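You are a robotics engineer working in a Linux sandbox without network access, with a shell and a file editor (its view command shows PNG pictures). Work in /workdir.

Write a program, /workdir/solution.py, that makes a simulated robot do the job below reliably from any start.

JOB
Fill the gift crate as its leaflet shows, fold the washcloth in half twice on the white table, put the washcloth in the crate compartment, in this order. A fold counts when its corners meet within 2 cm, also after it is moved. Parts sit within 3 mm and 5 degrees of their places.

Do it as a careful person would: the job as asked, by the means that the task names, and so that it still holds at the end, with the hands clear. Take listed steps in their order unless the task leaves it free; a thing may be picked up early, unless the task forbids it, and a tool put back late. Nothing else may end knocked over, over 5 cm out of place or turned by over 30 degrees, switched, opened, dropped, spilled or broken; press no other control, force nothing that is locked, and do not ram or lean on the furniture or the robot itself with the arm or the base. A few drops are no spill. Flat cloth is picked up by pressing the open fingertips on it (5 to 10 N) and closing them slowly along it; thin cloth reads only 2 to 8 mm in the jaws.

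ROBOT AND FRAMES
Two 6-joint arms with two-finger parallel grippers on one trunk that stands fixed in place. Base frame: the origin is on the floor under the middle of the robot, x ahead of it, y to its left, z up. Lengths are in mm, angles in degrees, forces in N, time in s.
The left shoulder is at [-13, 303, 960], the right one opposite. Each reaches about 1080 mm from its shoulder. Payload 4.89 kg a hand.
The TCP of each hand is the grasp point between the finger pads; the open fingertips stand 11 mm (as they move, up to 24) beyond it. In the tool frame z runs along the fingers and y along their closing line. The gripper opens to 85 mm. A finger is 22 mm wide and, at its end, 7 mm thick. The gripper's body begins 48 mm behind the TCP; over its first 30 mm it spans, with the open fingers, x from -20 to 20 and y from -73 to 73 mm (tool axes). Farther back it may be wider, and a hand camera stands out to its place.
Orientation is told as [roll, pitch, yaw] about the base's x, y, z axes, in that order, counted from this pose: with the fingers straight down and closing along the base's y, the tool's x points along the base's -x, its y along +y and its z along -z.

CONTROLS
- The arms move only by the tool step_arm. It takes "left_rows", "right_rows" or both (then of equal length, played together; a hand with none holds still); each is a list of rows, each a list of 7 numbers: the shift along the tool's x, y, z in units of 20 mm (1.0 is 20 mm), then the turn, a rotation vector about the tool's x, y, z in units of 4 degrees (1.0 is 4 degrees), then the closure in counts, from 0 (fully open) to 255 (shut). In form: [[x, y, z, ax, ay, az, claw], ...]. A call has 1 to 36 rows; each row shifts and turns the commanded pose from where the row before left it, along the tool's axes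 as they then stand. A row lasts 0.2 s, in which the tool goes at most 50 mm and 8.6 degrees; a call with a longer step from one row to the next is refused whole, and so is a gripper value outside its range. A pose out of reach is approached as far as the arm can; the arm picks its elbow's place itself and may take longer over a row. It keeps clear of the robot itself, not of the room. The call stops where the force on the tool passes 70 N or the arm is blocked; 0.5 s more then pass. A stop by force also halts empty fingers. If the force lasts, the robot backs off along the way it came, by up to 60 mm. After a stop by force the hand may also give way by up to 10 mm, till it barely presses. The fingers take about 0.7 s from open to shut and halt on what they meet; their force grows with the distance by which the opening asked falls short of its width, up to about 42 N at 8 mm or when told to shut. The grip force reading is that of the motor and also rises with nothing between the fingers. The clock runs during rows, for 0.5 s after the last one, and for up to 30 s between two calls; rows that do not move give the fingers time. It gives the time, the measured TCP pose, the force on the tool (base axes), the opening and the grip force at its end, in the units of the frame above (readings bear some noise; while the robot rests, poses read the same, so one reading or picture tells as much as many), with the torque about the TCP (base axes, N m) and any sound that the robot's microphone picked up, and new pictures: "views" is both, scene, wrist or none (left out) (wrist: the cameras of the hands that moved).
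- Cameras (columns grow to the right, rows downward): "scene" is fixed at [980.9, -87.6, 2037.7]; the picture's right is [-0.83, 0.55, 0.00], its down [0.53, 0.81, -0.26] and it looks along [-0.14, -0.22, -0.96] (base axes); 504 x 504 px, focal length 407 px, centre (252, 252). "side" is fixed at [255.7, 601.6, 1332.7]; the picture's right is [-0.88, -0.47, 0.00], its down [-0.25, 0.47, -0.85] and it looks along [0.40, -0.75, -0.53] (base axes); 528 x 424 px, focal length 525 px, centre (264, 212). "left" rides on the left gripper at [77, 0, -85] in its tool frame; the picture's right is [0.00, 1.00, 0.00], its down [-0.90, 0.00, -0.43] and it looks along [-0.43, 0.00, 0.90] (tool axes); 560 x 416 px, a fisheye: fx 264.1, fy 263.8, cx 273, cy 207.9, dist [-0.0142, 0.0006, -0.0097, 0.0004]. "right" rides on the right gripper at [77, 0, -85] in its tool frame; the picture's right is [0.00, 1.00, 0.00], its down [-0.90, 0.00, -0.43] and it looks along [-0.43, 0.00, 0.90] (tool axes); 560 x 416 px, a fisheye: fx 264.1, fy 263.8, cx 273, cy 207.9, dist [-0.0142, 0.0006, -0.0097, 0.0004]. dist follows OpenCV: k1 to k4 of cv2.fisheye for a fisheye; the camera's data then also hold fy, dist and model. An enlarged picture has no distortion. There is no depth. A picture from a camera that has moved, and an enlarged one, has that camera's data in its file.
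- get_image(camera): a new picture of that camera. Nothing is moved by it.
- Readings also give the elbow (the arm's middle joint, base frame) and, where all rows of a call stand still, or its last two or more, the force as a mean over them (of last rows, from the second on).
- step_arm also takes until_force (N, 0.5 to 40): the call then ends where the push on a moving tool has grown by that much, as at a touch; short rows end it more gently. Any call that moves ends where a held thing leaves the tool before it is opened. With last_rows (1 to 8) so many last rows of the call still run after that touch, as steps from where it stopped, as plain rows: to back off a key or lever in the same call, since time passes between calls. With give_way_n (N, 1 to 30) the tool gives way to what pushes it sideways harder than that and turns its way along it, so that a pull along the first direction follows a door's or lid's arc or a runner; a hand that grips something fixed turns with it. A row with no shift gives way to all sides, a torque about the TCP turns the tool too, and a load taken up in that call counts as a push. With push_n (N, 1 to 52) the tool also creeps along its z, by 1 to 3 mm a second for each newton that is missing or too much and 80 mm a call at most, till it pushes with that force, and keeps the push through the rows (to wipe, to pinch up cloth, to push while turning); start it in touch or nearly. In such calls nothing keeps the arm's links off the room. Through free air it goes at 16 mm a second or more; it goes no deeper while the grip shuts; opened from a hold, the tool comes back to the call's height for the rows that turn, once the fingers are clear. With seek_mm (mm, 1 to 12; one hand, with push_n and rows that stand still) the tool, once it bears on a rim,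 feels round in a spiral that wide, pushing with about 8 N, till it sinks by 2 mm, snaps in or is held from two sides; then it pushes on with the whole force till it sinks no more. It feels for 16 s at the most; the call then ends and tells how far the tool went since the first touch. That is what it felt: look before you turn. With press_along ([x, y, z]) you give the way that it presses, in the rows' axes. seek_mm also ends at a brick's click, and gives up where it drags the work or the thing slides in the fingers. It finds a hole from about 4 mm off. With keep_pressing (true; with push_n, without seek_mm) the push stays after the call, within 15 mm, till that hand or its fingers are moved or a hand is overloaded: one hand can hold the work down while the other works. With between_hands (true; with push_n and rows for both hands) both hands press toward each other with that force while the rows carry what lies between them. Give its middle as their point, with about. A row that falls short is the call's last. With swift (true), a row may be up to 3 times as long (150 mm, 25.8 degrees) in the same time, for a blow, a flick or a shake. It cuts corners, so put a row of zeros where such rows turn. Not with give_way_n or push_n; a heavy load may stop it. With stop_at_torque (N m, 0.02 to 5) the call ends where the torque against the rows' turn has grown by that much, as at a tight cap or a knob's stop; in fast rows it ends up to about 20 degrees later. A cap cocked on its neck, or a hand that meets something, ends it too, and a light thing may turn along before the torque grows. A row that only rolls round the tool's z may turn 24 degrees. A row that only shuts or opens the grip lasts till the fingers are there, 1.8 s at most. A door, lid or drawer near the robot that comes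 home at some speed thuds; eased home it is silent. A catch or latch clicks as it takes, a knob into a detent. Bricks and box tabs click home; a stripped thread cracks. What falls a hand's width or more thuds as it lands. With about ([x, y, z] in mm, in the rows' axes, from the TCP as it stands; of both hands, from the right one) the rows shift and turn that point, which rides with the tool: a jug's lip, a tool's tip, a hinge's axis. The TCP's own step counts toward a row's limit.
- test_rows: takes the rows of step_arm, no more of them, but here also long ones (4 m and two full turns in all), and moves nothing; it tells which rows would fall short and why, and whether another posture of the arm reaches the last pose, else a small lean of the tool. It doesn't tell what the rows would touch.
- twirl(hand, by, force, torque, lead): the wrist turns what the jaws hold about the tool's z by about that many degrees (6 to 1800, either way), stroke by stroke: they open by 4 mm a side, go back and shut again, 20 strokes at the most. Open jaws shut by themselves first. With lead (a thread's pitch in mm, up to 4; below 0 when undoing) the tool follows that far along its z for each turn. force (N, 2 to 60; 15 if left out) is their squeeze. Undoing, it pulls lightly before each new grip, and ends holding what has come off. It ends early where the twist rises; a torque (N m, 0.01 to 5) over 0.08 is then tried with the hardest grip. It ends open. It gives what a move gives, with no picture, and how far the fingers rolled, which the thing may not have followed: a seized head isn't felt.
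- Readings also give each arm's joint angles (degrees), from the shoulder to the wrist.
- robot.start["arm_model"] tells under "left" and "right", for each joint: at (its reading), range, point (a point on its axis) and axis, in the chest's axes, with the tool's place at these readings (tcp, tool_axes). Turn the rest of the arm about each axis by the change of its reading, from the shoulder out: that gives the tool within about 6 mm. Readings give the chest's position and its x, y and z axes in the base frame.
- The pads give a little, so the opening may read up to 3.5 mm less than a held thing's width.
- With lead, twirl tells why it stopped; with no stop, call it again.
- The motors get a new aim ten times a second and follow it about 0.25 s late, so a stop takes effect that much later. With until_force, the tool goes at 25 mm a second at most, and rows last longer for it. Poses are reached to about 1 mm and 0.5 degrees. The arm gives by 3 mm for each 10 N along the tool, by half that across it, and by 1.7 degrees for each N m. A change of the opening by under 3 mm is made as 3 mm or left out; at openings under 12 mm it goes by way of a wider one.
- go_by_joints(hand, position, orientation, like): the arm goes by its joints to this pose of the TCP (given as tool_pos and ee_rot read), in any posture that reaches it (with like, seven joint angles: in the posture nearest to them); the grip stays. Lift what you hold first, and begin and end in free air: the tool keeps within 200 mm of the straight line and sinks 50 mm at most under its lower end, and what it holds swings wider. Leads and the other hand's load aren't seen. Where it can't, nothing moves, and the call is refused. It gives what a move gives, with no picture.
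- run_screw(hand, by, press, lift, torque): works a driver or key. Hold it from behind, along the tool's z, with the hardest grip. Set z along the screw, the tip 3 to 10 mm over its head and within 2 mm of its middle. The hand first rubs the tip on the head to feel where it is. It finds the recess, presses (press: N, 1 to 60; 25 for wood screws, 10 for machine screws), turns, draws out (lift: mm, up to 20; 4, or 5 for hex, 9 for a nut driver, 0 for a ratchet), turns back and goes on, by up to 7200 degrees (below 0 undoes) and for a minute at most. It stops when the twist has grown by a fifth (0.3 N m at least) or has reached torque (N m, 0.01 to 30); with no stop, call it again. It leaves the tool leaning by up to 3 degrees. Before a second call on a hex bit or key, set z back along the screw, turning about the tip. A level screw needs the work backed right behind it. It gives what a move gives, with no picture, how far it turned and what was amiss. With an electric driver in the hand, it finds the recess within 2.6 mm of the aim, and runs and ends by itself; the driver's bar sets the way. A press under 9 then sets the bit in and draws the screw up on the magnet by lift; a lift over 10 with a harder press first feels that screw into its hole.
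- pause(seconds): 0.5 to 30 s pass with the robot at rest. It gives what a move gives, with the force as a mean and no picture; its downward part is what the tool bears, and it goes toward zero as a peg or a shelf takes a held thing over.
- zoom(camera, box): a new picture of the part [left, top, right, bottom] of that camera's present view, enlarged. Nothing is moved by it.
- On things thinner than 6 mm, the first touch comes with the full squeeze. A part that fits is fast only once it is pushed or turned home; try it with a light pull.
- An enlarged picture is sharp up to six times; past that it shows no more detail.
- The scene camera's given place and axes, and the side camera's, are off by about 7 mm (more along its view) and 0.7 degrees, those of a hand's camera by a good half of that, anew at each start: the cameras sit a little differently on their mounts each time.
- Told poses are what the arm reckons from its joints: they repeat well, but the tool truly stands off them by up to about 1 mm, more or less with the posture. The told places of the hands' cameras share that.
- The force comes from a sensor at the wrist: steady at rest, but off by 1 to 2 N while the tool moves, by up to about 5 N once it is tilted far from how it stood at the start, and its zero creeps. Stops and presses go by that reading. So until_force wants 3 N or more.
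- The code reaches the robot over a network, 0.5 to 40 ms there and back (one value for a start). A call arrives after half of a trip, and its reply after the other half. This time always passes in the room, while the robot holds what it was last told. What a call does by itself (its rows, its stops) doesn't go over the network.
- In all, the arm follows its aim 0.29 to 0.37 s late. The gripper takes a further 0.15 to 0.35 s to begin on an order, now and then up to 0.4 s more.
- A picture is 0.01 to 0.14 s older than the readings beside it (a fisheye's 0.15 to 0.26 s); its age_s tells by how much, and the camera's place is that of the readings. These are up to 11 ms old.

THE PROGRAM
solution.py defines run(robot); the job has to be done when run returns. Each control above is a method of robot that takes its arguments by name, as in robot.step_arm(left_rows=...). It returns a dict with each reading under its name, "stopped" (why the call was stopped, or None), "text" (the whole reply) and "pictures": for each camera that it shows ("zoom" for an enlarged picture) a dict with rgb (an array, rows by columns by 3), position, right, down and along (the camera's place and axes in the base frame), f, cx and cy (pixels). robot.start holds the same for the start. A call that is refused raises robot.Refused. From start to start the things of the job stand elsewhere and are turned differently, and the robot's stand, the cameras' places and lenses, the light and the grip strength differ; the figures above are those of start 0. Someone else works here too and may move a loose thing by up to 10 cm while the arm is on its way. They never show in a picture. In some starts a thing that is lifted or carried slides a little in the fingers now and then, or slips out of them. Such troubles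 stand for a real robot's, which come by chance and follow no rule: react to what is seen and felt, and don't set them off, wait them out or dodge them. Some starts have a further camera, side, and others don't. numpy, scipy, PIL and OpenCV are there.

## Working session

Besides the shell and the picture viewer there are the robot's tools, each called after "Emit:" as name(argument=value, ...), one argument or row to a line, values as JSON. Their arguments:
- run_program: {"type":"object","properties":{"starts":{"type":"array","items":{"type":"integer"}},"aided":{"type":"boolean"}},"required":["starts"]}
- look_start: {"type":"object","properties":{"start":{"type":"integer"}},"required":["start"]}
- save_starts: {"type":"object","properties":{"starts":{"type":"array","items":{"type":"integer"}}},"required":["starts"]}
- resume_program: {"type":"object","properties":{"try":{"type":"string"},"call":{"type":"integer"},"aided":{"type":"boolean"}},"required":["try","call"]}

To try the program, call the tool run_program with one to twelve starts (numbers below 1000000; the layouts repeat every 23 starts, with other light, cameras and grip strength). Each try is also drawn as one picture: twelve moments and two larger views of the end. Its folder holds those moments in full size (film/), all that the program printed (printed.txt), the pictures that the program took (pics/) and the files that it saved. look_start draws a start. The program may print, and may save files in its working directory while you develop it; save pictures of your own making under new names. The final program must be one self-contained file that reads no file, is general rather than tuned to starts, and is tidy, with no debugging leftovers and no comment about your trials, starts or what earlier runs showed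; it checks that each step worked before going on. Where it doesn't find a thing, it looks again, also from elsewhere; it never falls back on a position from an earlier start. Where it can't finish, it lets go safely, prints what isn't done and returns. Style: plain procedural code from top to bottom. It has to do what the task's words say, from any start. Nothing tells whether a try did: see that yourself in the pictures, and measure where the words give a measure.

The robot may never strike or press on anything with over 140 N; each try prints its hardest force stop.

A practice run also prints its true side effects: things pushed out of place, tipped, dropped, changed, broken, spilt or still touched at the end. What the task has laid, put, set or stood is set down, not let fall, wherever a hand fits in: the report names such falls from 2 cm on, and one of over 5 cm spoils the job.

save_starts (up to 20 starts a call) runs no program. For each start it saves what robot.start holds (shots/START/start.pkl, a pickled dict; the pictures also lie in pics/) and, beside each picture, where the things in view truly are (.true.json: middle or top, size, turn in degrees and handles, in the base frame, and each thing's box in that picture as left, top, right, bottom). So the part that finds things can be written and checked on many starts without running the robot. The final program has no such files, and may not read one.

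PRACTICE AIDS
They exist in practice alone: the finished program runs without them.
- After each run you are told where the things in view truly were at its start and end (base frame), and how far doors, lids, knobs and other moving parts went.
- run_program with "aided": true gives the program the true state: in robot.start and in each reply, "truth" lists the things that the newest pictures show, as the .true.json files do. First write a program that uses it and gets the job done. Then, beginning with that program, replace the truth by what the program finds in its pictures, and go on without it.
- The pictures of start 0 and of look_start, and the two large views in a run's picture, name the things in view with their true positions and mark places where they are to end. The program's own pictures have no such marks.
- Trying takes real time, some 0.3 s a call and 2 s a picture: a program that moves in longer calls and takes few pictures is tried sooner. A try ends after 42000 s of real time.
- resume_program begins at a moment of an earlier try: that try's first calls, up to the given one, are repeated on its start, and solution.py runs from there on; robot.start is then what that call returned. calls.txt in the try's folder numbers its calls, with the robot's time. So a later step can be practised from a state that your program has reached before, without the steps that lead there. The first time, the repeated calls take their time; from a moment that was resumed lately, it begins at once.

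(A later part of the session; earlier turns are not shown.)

View /workdir/pics/a.png

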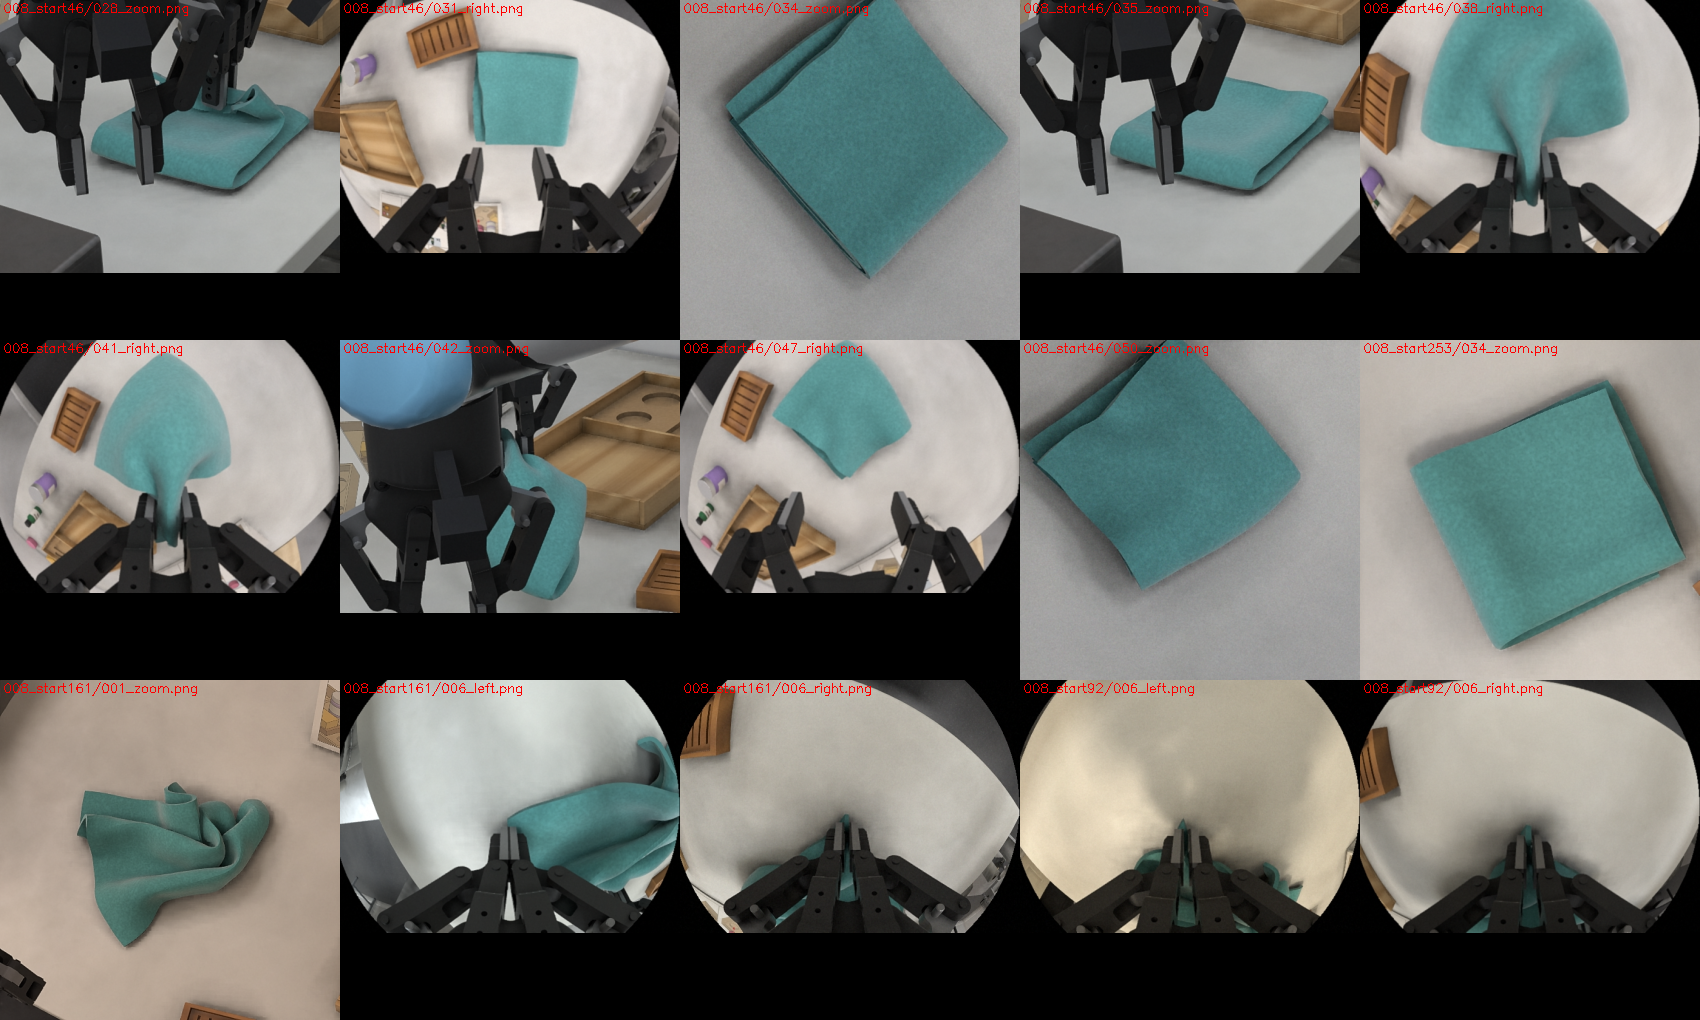

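```bash
cd /workdir; ls; ls dev runs shots; cat dev/lib1.py
```

```text
__pycache__
dev
pics
runs
shots
solution.py
start0
dev:
e1.py
e2.py
e3.py
e4.py
e5.py
e6.py
lib0.py
lib1.py
mont.py
vis.py

runs:
002_start0
003_start0
004_start0
004_start1
004_start2
004_start3
004_start4
004_start5
005_start0
006_start0
006_start1
006_start11
006_start5
006_start7
006_start8
007_start0
007_start1
007_start10
007_start11
007_start23
007_start5
007_start7
007_start8
008_start0
008_start115
008_start138
008_start161
008_start184
008_start207
008_start23
008_start230
008_start253
008_start46
008_start69
008_start92

shots:
0
1
10
11
2
3
4
5
6
7
8
9
import time, os, re
import numpy as np, cv2
from scipy.spatial.transform import Rotation as Rot, Slerp
DOWN = np.diag([-1.0, 1.0, -1.0]); UP = np.array([0, 0, 1.0])
HANDS = ('left', 'right')
AIM, NOW, CL, LAST = {}, {}, {'left': 0, 'right': 0}, {}
LOG = open('log.txt', 'w')
def log(*a):
    print('%.1f' % LAST.get('clock', 0), *a, file=LOG, flush=True)
def START(): return int(re.findall(r'start(\d+)', os.getcwd())[0])
def unit(v):
    v = np.asarray(v, float); return v / np.linalg.norm(v)
def rz(a): return Rot.from_euler('z', a, degrees=True).as_matrix()
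def tool(yaw, tilt=0, fwd=0):
    return Rot.from_euler('y', -fwd, degrees=True).as_matrix() @ rz(yaw) @ Rot.from_euler('y', -tilt, degrees=True).as_matrix() @ DOWN
def heading(d): return np.degrees(np.arctan2(d[1], d[0]))
def counts(w): return float(np.clip((85.0 - w) / 85.0 * 255, 0, 255))
def tip(w): return float(np.interp(w, [0, 20, 40, 60, 85], [24, 23.6, 22, 18.5, 11]))
def note(r, sync=()):
    for h in HANDS:
        NOW[h] = (np.array(r[h + '_tool_pos'], float), Rot.from_euler('xyz', r[h + '_ee_rot'], degrees=True).as_matrix() @ DOWN)
        if h in sync: AIM[h] = NOW[h]
    LAST.update(r)
    return r
def rows_for(h, way):
    p, R = AIM[h]; rows = []
    for q, Q, c in way:
        rows.append([float(v) for v in (*(R.T @ (q - p) / 20), *(Rot.from_matrix(R.T @ Q).as_rotvec(degrees=True) / 4), c)])
        p, R = q, Q
    return rows
def move(robot, legs, step=40, claw=None, sync=False, **kw):
    """legs: list of {hand: (pos, R)}"""
    if isinstance(legs, dict): legs = [legs]
    hands = list(legs[0]); way = {h: [] for h in hands}; at = {h: AIM[h] for h in hands}
    if claw is not None:
        for h in hands: CL[h] = claw
    for leg in legs:
        leg = {h: (np.array(leg[h][0], float), at[h][1] if leg[h][1] is None else leg[h][1]) for h in hands}
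        n = max(max(1, int(np.ceil(np.linalg.norm(leg[h][0] - at[h][0]) / step)), int(np.ceil(np.degrees(Rot.from_matrix(at[h][1].T @ leg[h][1]).magnitude()) / 8.4))) for h in hands)
        for h in hands:
            sl = Slerp([0, 1], Rot.from_matrix([at[h][1], leg[h][1]]))
            way[h] += [(at[h][0] + (leg[h][0] - at[h][0]) * t, sl(t).as_matrix(), CL[h]) for t in np.arange(1, n + 1) / n]
        at = leg
    N = len(way[hands[0]]); t = time.time()
    for i in range(0, N, 36):
        k = dict(kw)
        if i + 36 < N: k.pop('views', None)
        r = note(robot.step_arm(**{h + '_rows': rows_for(h, way[h][i:i + 36]) for h in hands}, **k))
        for h in hands: AIM[h] = way[h][i:i + 36][-1][:2]
        short = [l for l in r['text'].split('\n') if 'reach' in l or 'short' in l or 'sound' in l or 'heard' in l]
        if r['stopped'] or short or sync: note(r, hands)
        if short: log('   !!', short)
        if r['stopped']: break
    for h in hands:
        log(h[0], 'aim', at[h][0].round(1), 'at', r[h + '_tool_pos'], r[h + '_ee_rot'], 'F', r[h + '_force'], 'w', r[h + '_grip_width'], (r['stopped'] or '')[:60], 'n', N, 'real %.0f' % (time.time() - t))
    return r
def truth(r, name):
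    return next((t for t in r['truth'] if t['name'] == name), None)
def proj(c, P):
    d = np.asarray(P, float) - c['position']
    x, y, z = d @ c['right'], d @ c['down'], d @ c['along']
    if 'dist' in c:
        r = np.hypot(x, y) + 1e-9; t = np.arctan2(r, z); k = c['dist']
        s = t * (1 + k[0] * t**2 + k[1] * t**4 + k[2] * t**6 + k[3] * t**8) / r
        return np.stack([c['cx'] + c['f'] * x * s, c['cy'] + c['fy'] * y * s], -1)
    return np.stack([c['cx'] + c['f'] * x / z, c['cy'] + c['f'] * y / z], -1)
def zoom_at(robot, cam, P, rad):
    c = robot.start['pictures'][cam]
    u = proj(c, P); h = rad * c['f'] / np.linalg.norm(np.array(P) - c['position'])
    H, W = c['rgb'].shape[:2]
    return robot.zoom(camera=cam, box=[int(max(0, u[0] - h)), int(max(0, u[1] - h)), int(min(W, u[0] + h)), int(min(H, u[1] + h))])
def ortho(c, ctr, half, z, res=1.0):
    g = np.arange(-half, half, res)
    X, Y = np.meshgrid(ctr[0] + g, ctr[1] + g)
    u = proj(c, np.stack([X, Y, X * 0 + z], -1)).astype(np.float32)
    return cv2.remap(c['rgb'], u[..., 0], u[..., 1], cv2.INTER_LINEAR)
def outline(c, ctr, half=250):
    im = cv2.GaussianBlur(ortho(c, ctr, half, 743).astype(np.float32), (0, 0), 1)
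    m = ((im[..., 1] + im[..., 2]) / 2 > 1.3 * im[..., 0] + 3).astype(np.uint8)
    k = max(cv2.findContours(m, cv2.RETR_EXTERNAL, cv2.CHAIN_APPROX_NONE)[0], key=cv2.contourArea)
    return k[:, 0] + np.array(ctr[:2]) - half
def corner_dirs(k, p):
    d = np.linalg.norm(k - p[:2], axis=1)
    n = len(k); i = np.arange(n)
    a, b = k[(i + 25) % n] - k, k[(i - 25) % n] - k
    ang = np.einsum('ij,ij->i', a, b) / np.linalg.norm(a, axis=1) / np.linalg.norm(b, axis=1)
    j = np.argmax(np.where(d < 35, ang, -9))
    return k[j], unit(k[(j + 30) % n] - k[(j + 4) % n]), unit(k[(j - 30) % n] - k[(j - 4) % n])
BASE = {'left': np.array([60., 420, 960]), 'right': np.array([60., -420, 960])}
def stretch(h, p, R):
    s = -1 if h == 'left' else 1
    w = np.array(p) - 242 * R[:, 2] - BASE[h]
    a = np.arctan2(w[1], w[0]) - s * np.arcsin(134 / np.hypot(w[0], w[1]))
    n = np.array([-np.sin(a), np.cos(a), 0])
    return np.linalg.norm(w - s * 134 * n - 100 * unit(np.cross(R[:, 2], n)))
def reach_tilt(h, p, yaw, lim=800):
    for t in sorted(range(-45, 46, 3), key=abs):
        R = tool(yaw, t)
        if stretch(h, np.array([p[0], p[1], 790]) - 24 * R[:, 2], R) < lim: return t
    return 0
def look(robot, P, rad=200, cams=('scene',), tag=''):
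    t = None
    for c in cams:
        if c in robot.start['pictures']:
            try: t = truth(zoom_at(robot, c, P, rad), 'washcloth') or t
            except robot.Refused: pass
    t = t or truth(robot.get_image(camera='left'), 'washcloth') or truth(robot.get_image(camera='right'), 'washcloth')
    own = np.array(t['own_corners'])
    log('   CLOTH', tag, own.astype(int).tolist(), 'open', t['lies_open'], 'top', t['top_z'], {k: v for k, v in t.items() if k not in ('name', 'centre', 'corners', 'top_z', 'own_corners', 'lies_open')})
    return own
def at_tip(p, R): return (np.array(p, float) - 24 * R[:, 2], R)
def tip_of(h): return AIM[h][0] + 24 * AIM[h][1][:, 2]
def pinch(robot, spots, w=36, force=7, rows=8, z=746, lift=20):
    P = {}
    for h, (p, yaw, tilt) in spots.items():
        R = tool(yaw, tilt)
        P[h] = (np.array([p[0], p[1], z + 11 * np.sin(np.radians(abs(tilt)))]) - tip(w) * R[:, 2], R)
    move(robot, [{h: (P[h][0] + UP * 70, P[h][1]) for h in P}], step=48, claw=counts(w))
    move(robot, [{h: (P[h][0] + UP * 3, P[h][1]) for h in P}], step=25)
    cl = [counts(w)] * 4 + list(np.linspace(counts(w), 255, rows)) + [255] * 4
    for grp in ([list(P)] if all(s[2] == 0 for s in spots.values()) else [[h] for h in P]):
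        r = note(robot.step_arm(**{h + '_rows': [[0, 0, 0, 0, 0, 0, float(c)] for c in cl] for h in grp}, push_n=force, press_along=[float(v) for v in P[grp[0]][1].T @ -UP], views='wrist'), grp)
        for h in grp:
            CL[h] = 255
            log('pinched', h, r[h + '_tool_pos'], r[h + '_force'], r[h + '_grip_width'], r[h + '_grip_force'], r['stopped'])
    return move(robot, {h: (AIM[h][0] + UP * (lift + 4), None) for h in P}, step=12, sync=True)
def release(robot, hands, w=30, up=70):
    r = note(robot.step_arm(**{h + '_rows': [[0, 0, 0, 0, 0, 0, counts(w)]] * 3 for h in hands}))
    for h in hands: CL[h] = counts(w)
    move(robot, [{h: (AIM[h][0] + UP * 25, None) for h in hands}], step=12)
    return move(robot, [{h: (AIM[h][0] + UP * up, None) for h in hands}], step=40, views='wrist')
def axis_rot(ax, deg): return Rot.from_rotvec(unit(ax) * deg, degrees=True).as_matrix()
def rolled(yaw, tilt, roll): return axis_rot(rz(yaw)[:, 0], roll) @ tool(yaw, tilt)
def best_tilt(h, pts, yaw, rolls, lim=800):
    for t in sorted(range(-45, 46, 3), key=abs):
        if all(stretch(h, *at_tip([p[0], p[1], 800], rolled(yaw, t, r))) < lim for p, r in zip(pts, rolls)): return t
    return 0
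def pinch1(robot, h, p, yaw, tilt, roll, w, z, bias=0, force=7, rows=8, lift=20):
    R = rolled(yaw, tilt, roll)
    low = 11 * np.sin(np.radians(abs(tilt))) + (w / 2 + 7) * np.sin(np.radians(abs(roll)))
    P = np.array([p[0], p[1], z + low]) - tip(w) * R[:, 2]
    move(robot, {h: (P + UP * 50, R)}, step=48, claw=counts(w))
    move(robot, {h: (P + UP * 3, R)}, step=25)
    d = R.T @ rz(yaw)[:, 1] * bias * (w - 10) / 2 / rows / 20
    rws = [[0, 0, 0, 0, 0, 0, counts(w)]] * 3 + [[*map(float, d), 0, 0, 0, float(c)] for c in np.linspace(counts(w), counts(10), rows + 1)[1:]] + [[0, 0, 0, 0, 0, 0, 255]] * 4
    r = note(robot.step_arm(**{h + '_rows': rws}, push_n=force, press_along=[float(v) for v in R.T @ -UP], views='wrist'), [h])
    CL[h] = 255
    log('pinched', h, r[h + '_tool_pos'], r[h + '_force'], r[h + '_grip_width'], r[h + '_grip_force'], r['stopped'])
    return move(robot, {h: (AIM[h][0] + UP * (lift + 4), None)}, step=12, sync=True)
SG = {'left': 1, 'right': -1}
def stage1(robot, yc, shear=0, rt=0, twist=0):
    t = truth(robot.start, 'washcloth'); own = np.array(t['own_corners'])
    x0 = truth(robot.start, 'white table')['top'][0] - 350
    k = outline(zoom_at(robot, 'scene', t['centre'], 200)['pictures']['zoom'], t['centre'])
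    spots = {}
    for h, i, j in (('left', 3, 2), ('right', 2, 3)):
        _, a, b = corner_dirs(k, own[i])
        if a @ (own[j] - own[i])[:2] < b @ (own[j] - own[i])[:2]: a, b = b, a
        n = unit(b - a * (a @ b))
        p = own[i][:2] + a * 15 + n * 17
        yaw = heading(a)
        if h == 'left' and yaw > 90: yaw -= 360
        spots[h] = (p, yaw, reach_tilt(h, p, yaw) if h == 'left' else rt)
    move(robot, {h: ([spots[h][0][0] - 60, spots[h][0][1] + (60 if h == 'left' else -120), 950], tool(spots[h][1] / 2)) for h in HANDS}, step=48)
    pinch(robot, spots, 44, rows=5)
    def both(x, z, d, fwd, yc=yc): return {h: at_tip([x, yc + SG[h] * d / 2, z], tool(-90 * SG[h], 0, fwd)) for h in HANDS}
    d = 246
    move(robot, [{h: (AIM[h][0] + [-20, 0, 120], None) for h in HANDS}, both(x0 + 220, 1015, d, 25)], step=35)
    move(robot, [both(x0 + 190, 975, d, 25), both(x0 + 30, 790, d, 25), both(x0 - 20, 765, d, 25)], step=25)
    own = look(robot, [x0 + 120, yc, 750], tag='laid')
    mid = (own[0] + own[1]) / 2 + [0, shear, 0]; L = mid[0] - 39 - (x0 - 20)
    legs = [both(x0 - 20 + f * L, 745 + z, d, fw, yc + f * (mid[1] - yc)) for f, z, fw in ((0.3, 0.3 * L, 15), (0.6, 0.46 * L, 5), (0.85, 0.25 * L, 5))]
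    e = unit(own[0] - own[1])
    end = {h: at_tip([*(mid + SG[h] * d / 2 * e)[:2] - [39 + SG[h] * twist, 0], 755], tool(-90 * SG[h], 0, 5)) for h in HANDS}
    move(robot, legs + [end], step=20, views='wrist')
    release(robot, HANDS)
    move(robot, {'left': ([x0 - 50, yc + 300, 980], tool(-45)), 'right': ([x0 + 30, yc - 200, 930], tool(0))}, step=48)
    own = look(robot, [x0 + 170, yc, 750], tag='fold1')
    log('ERR1', own[3] - own[0], own[2] - own[1])
    return own, x0
def report(tag, own):
    D = own[:, None] - own[None]
    log(tag, (own - own[1]).astype(int).tolist(), 'max2d %.0f max3d %.0f' % (np.linalg.norm(D[..., :2], axis=2).max(), np.linalg.norm(D, axis=2).max()))
```

```bash
cd /workdir; cat dev/e6.py; cat dev/vis.py; cat dev/mont.py; nproc; free -g
```

```text
def run(robot):
    note(robot.start, HANDS)
    A, B = dict(roll=0, bias=0), dict(roll=-10, bias=-1)
    V = [dict(A, sh=-9, rel=0, f2=68, T='ad'), dict(A, sh=-14, rel=0, f2=68, T='be'), dict(B, sh=0, rel=0, f2=68, T='cf'), dict(B, sh=0, rel=45, f2=68, T='da'),
         dict(B, sh=-9, rel=45, f2=68, T='eb'), dict(A, sh=0, rel=45, f2=45, T='fc'), dict(B, sh=-9, rel=0, f2=45, T='ac'), dict(roll=-25, bias=1, sh=0, rel=45, f2=68, T='bd'),
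         dict(roll=-25, bias=-1, sh=0, rel=0, f2=50, T='ce'), dict(mid=85, sh=0, T='ab'), dict(mid=60, sh=0, T='ba'), dict(roll=-10, bias=0, sh=-9, rel=30, f2=50, T='ca')][START() // 23]
    log('VAR', V)
    yc = 10
    own, x0 = stage1(robot, yc, V['sh'])
    A, B = own[0], own[1]
    e = unit((A - B)[:2]); f = np.array([e[1], -e[0]]); yaw = heading(f); h = 'right'
    if 'mid' in V:
        p = (A + B)[:2] / 2 - 60 * f + e * 4
        tl = best_tilt(h, [p], yaw, [0])
        pinch1(robot, h, p, yaw, tl, 0, V['mid'], 750, force=9)
        R = AIM[h][1]
        move(robot, {h: at_tip([*p, 880], R)}, step=15, views='wrist')
        look(robot, [*p, 820], 150, cams=('side',), tag='mid')
        move(robot, [{h: at_tip([*(p + e * 15), 855], R)}, {h: at_tip([*(p + e * 100), 785], R)}, {h: at_tip([*(p + e * 120), 765], R)}], step=12, views='wrist')
    else:
        w, ins = 50, 20
        a, b = A[:2] - V['f2'] * f, B[:2] - V['f2'] * f
        p, q = a - e * ins, b + e * (32 - V['rel'] / 9)
        tl = best_tilt(h, [p, q], yaw, [V['roll'], V['rel']])
        log('tilt', tl)
        pinch1(robot, h, p, yaw, tl, V['roll'], w, 748, V['bias'])
        L = np.linalg.norm(q - p)
        move(robot, [{h: at_tip([*(p + (q - p) * s), z], rolled(yaw, tl, V['roll'] + (V['rel'] - V['roll']) * min(1, s / 0.6)))} for s, z in ((0.3, 745 + 0.33 * L), (0.6, 745 + 0.46 * L), (0.85, 755 + 0.25 * L), (1, 766))], step=18, views='wrist')
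    look(robot, [x0 + 170, yc - 70, 750], 120, cams=('side',), tag='over2')
    release(robot, [h], 40)
    move(robot, {h: ([x0, yc - 220, 950], tool(0))}, step=48)
    own = look(robot, [x0 + 170, yc - 70, 750], 120, cams=('scene', 'side'), tag='fold2')
    report('ERR2', own)
    for T in V['T']:
        C = np.median(own, 0)[:2]; dg = unit(e - f)
        s, yw, w = {'a': (92, 135, 85), 'b': (55, 135, 85), 'c': (32, 135, 80), 'd': (92, 0, 85), 'e': (92, 90, 85), 'f': (92, 45, 85)}[T]
        yw = yaw + (yw - 180 if yw > 90 else yw); p = C + dg * s
        tl = best_tilt(h, [p], yw, [0])
        pinch1(robot, h, p, yw, tl, 0, w, 760 if T != 'c' else 750, force=10)
        z0 = AIM[h][0].copy() - UP * 20
        move(robot, {h: (z0 + UP * (70 if s > 60 else 120), None)}, step=15, views='wrist')
        look(robot, tip_of(h), 130, cams=('side',), tag='up' + T)
        move(robot, {h: (z0 + UP * 6 - [*(dg * (0 if s > 60 else 25)), 0], None)}, step=12)
        release(robot, [h], 70)
        move(robot, {h: ([x0, yc - 220, 950], tool(0))}, step=48)
        own = look(robot, [x0 + 170, yc - 70, 750], 120, cams=('scene',), tag='after' + T)
        report('ERR3' + T, own)
import json, numpy as np, cv2
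def load(path):
    path=path.replace('.png','').replace('.json','')
    c=json.load(open(path+'.json'))
    for k in ('position','right','down','along'): c[k]=np.array(c[k],float)
    c['rgb']=cv2.imread(path+'.png')[...,::-1].copy()
    return c
def proj(c, P):
    d = np.asarray(P, float) - c['position']
    x, y, z = d @ c['right'], d @ c['down'], d @ c['along']
    if 'dist' in c:
        r = np.hypot(x, y) + 1e-9; t = np.arctan2(r, z); k = c['dist']
        s = t * (1 + k[0] * t**2 + k[1] * t**4 + k[2] * t**6 + k[3] * t**8) / r
        return np.stack([c['cx'] + c['f'] * x * s, c['cy'] + c['fy'] * y * s], -1)
    return np.stack([c['cx'] + c['f'] * x / z, c['cy'] + c['f'] * y / z], -1)
def ortho(c, ctr, half, z, res=1.0):
    """x up, y left"""
    g=np.arange(half,-half,-res)
    X,Y=np.meshgrid(ctr[0]+g,ctr[1]+g,indexing='ij')
    u=proj(c,np.stack([X,Y,X*0+z],-1)).astype(np.float32)
    return cv2.remap(c['rgb'],u[...,0],u[...,1],cv2.INTER_LINEAR)
def opix(p,ctr,half,res=1.0): return (int((ctr[1]+half-p[1])/res), int((ctr[0]+half-p[0])/res))
def grid(ims,cols,out):
    ims=list(ims)
    H=max(i.shape[0] for i in ims); W=max(i.shape[1] for i in ims)
    ims=[np.pad(i,((0,H-i.shape[0]),(0,W-i.shape[1]),(0,0))) for i in ims]
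    while len(ims)%cols: ims.append(ims[0]*0)
    cv2.imwrite(out,np.vstack([np.hstack(ims[i:i+cols]) for i in range(0,len(ims),cols)])[...,::-1])
#!/usr/bin/env python3
"""mont.py out cols size files..."""
import sys, cv2, numpy as np, os
out, cols, size = sys.argv[1], int(sys.argv[2]), int(sys.argv[3])
ims=[]
for f in sys.argv[4:]:
    im=cv2.imread(f)
    s=size/max(im.shape[:2]); im=cv2.resize(im,None,fx=s,fy=s,interpolation=cv2.INTER_AREA)
    cv2.putText(im,'/'.join(f.split('/')[-3::2])[-34:] if len(set(os.path.dirname(x) for x in sys.argv[4:]))>1 else os.path.basename(f),(3,12),0,0.42,(0,0,255),1)
    ims.append(im)
H=max(i.shape[0] for i in ims); W=max(i.shape[1] for i in ims)
ims=[np.pad(i,((0,H-i.shape[0]),(0,W-i.shape[1]),(0,0))) for i in ims]
while len(ims)%cols: ims.append(ims[0]*0)
cv2.imwrite(out,np.vstack([np.hstack(ims[i:i+cols]) for i in range(0,len(ims),cols)]))
2
               total        used        free      shared  buff/cache   available
Mem:               3           0           3           0           0           3
Swap:              0           0           0
```

View /workdir/start0/pics/000_scene.png

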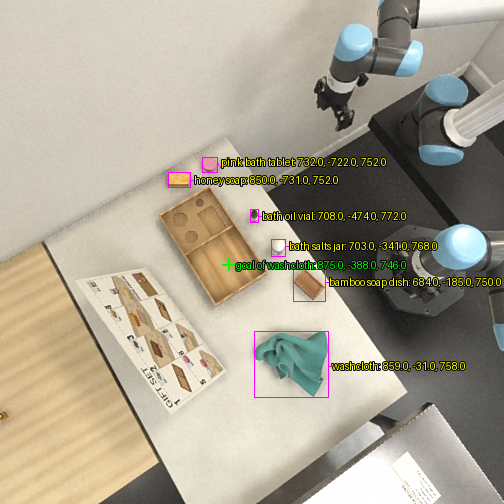

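```bash
cd /workdir; ls runs/003_start0/pics runs/004_start0/pics shots/0 shots/0/pics; cat shots/0/pics/*scene.true.json; cat runs/003_start0/calls.txt | head -40
```

```text
runs/003_start0/pics:
000_left.json
000_left.png
000_right.json
000_right.png
000_scene.json
000_scene.png
000_side.json
000_side.png
001_right.json
001_right.png
002_zoom.json
002_zoom.png
003_right.json
003_right.png
004_zoom.json
004_zoom.png
005_right.json
005_right.png
007_right.json
007_right.png
008_zoom.json
008_zoom.png
013_right.json
013_right.png
016_right.json
016_right.png

runs/004_start0/pics:
000_left.json
000_left.png
000_right.json
000_right.png
000_scene.json
000_scene.png
000_side.json
000_side.png
001_zoom.json
001_zoom.png
002_zoom.json
002_zoom.png
003_zoom.json
003_zoom.png

shots/0:
pics
start.pkl

shots/0/pics:
000_left.json
000_left.png
000_left.true.json
000_right.json
000_right.png
000_right.true.json
000_scene.json
000_scene.png
000_scene.true.json
000_side.json
000_side.png
000_side.true.json
{"time_s": 0.0, "things": [{"name": "bamboo soap dish", "centre": [684.0, -185.0, 750.0], "size": [90.0, 56.0, 20.0], "yaw": 104.0, "tilt": 0, "foot_top_z": [740.0, 760.0], "box": [293, 269, 325, 301]}, {"name": "honey soap", "centre": [850.0, -731.0, 752.0], "size": [72.0, 45.0, 25.0], "yaw": -32.0, "tilt": 0, "foot_top_z": [740.0, 765.0], "box": [168, 172, 190, 187]}, {"name": "bath salts jar", "centre": [703.0, -341.0, 768.0], "size": [42.0, 42.0, 56.0], "yaw": 4.0, "tilt": 0, "foot_top_z": [740.0, 796.0], "box": [271, 239, 285, 256]}, {"name": "pink bath tablet", "centre": [732.0, -722.0, 752.0], "size": [48.0, 48.0, 24.0], "yaw": -116.0, "tilt": 0, "foot_top_z": [740.0, 764.0], "box": [202, 157, 217, 172]}, {"name": "bath oil vial", "centre": [708.0, -474.0, 772.0], "size":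 [26.0, 26.0, 64.0], "yaw": 135.0, "tilt": 0, "foot_top_z": [740.0, 804.0], "box": [250, 209, 258, 222]}, {"name": "washcloth", "centre": [859.0, -31.0, 758.0], "corners": [[956.0, -85.0, 743.0], [871.0, 104.0, 743.0], [727.0, -36.0, 743.0], [870.0, -112.0, 759.0]], "top_z": 800.0, "own_corners": [[918.0, 10.0, 743.0], [956.0, -85.0, 743.0], [727.0, -36.0, 743.0], [871.0, 104.0, 743.0]], "lies_open": 0.36, "box": [254, 331, 328, 397]}, {"name": "white table", "top": [980.0, -272.0, 740.0], "size": [1024.0, 700.0], "yaw": -90.0}, {"name": "crate compartment", "top": [875.0, -388.0, 746.0], "size": [189.0, 188.0], "yaw": -90.0}]}1 2.7 s step_arm
2 2.7 s zoom
3 4.4 s step_arm
4 4.5 s zoom
5 7.5 s step_arm
6 10.2 s step_arm
7 10.2 s zoom
8 10.3 s test_rows
9 11.6 s step_arm
10 12.8 s step_arm
11 14.1 s step_arm
12 15.3 s step_arm
13 16.6 s step_arm
14 17.9 s step_arm
15 19.8 s step_arm
16 25.3 s pause
```

```bash
cd /workdir; python3 dev/mont.py /tmp/a.png 2 800 runs/003_start0/pics/001_right.png runs/003_start0/pics/002_zoom.png runs/003_start0/pics/003_right.png runs/003_start0/pics/004_zoom.png; python3 dev/mont.py /tmp/b.png 3 600 runs/004_start?/pics/003_zoom.png; ls runs/002_start0/pics
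```

```text
000_left.json
000_left.png
000_right.json
000_right.png
000_scene.json
000_scene.png
000_side.json
000_side.png
001_zoom.json
001_zoom.png
002_zoom.json
002_zoom.png
003_zoom.json
003_zoom.png
004_zoom.json
004_zoom.png
```

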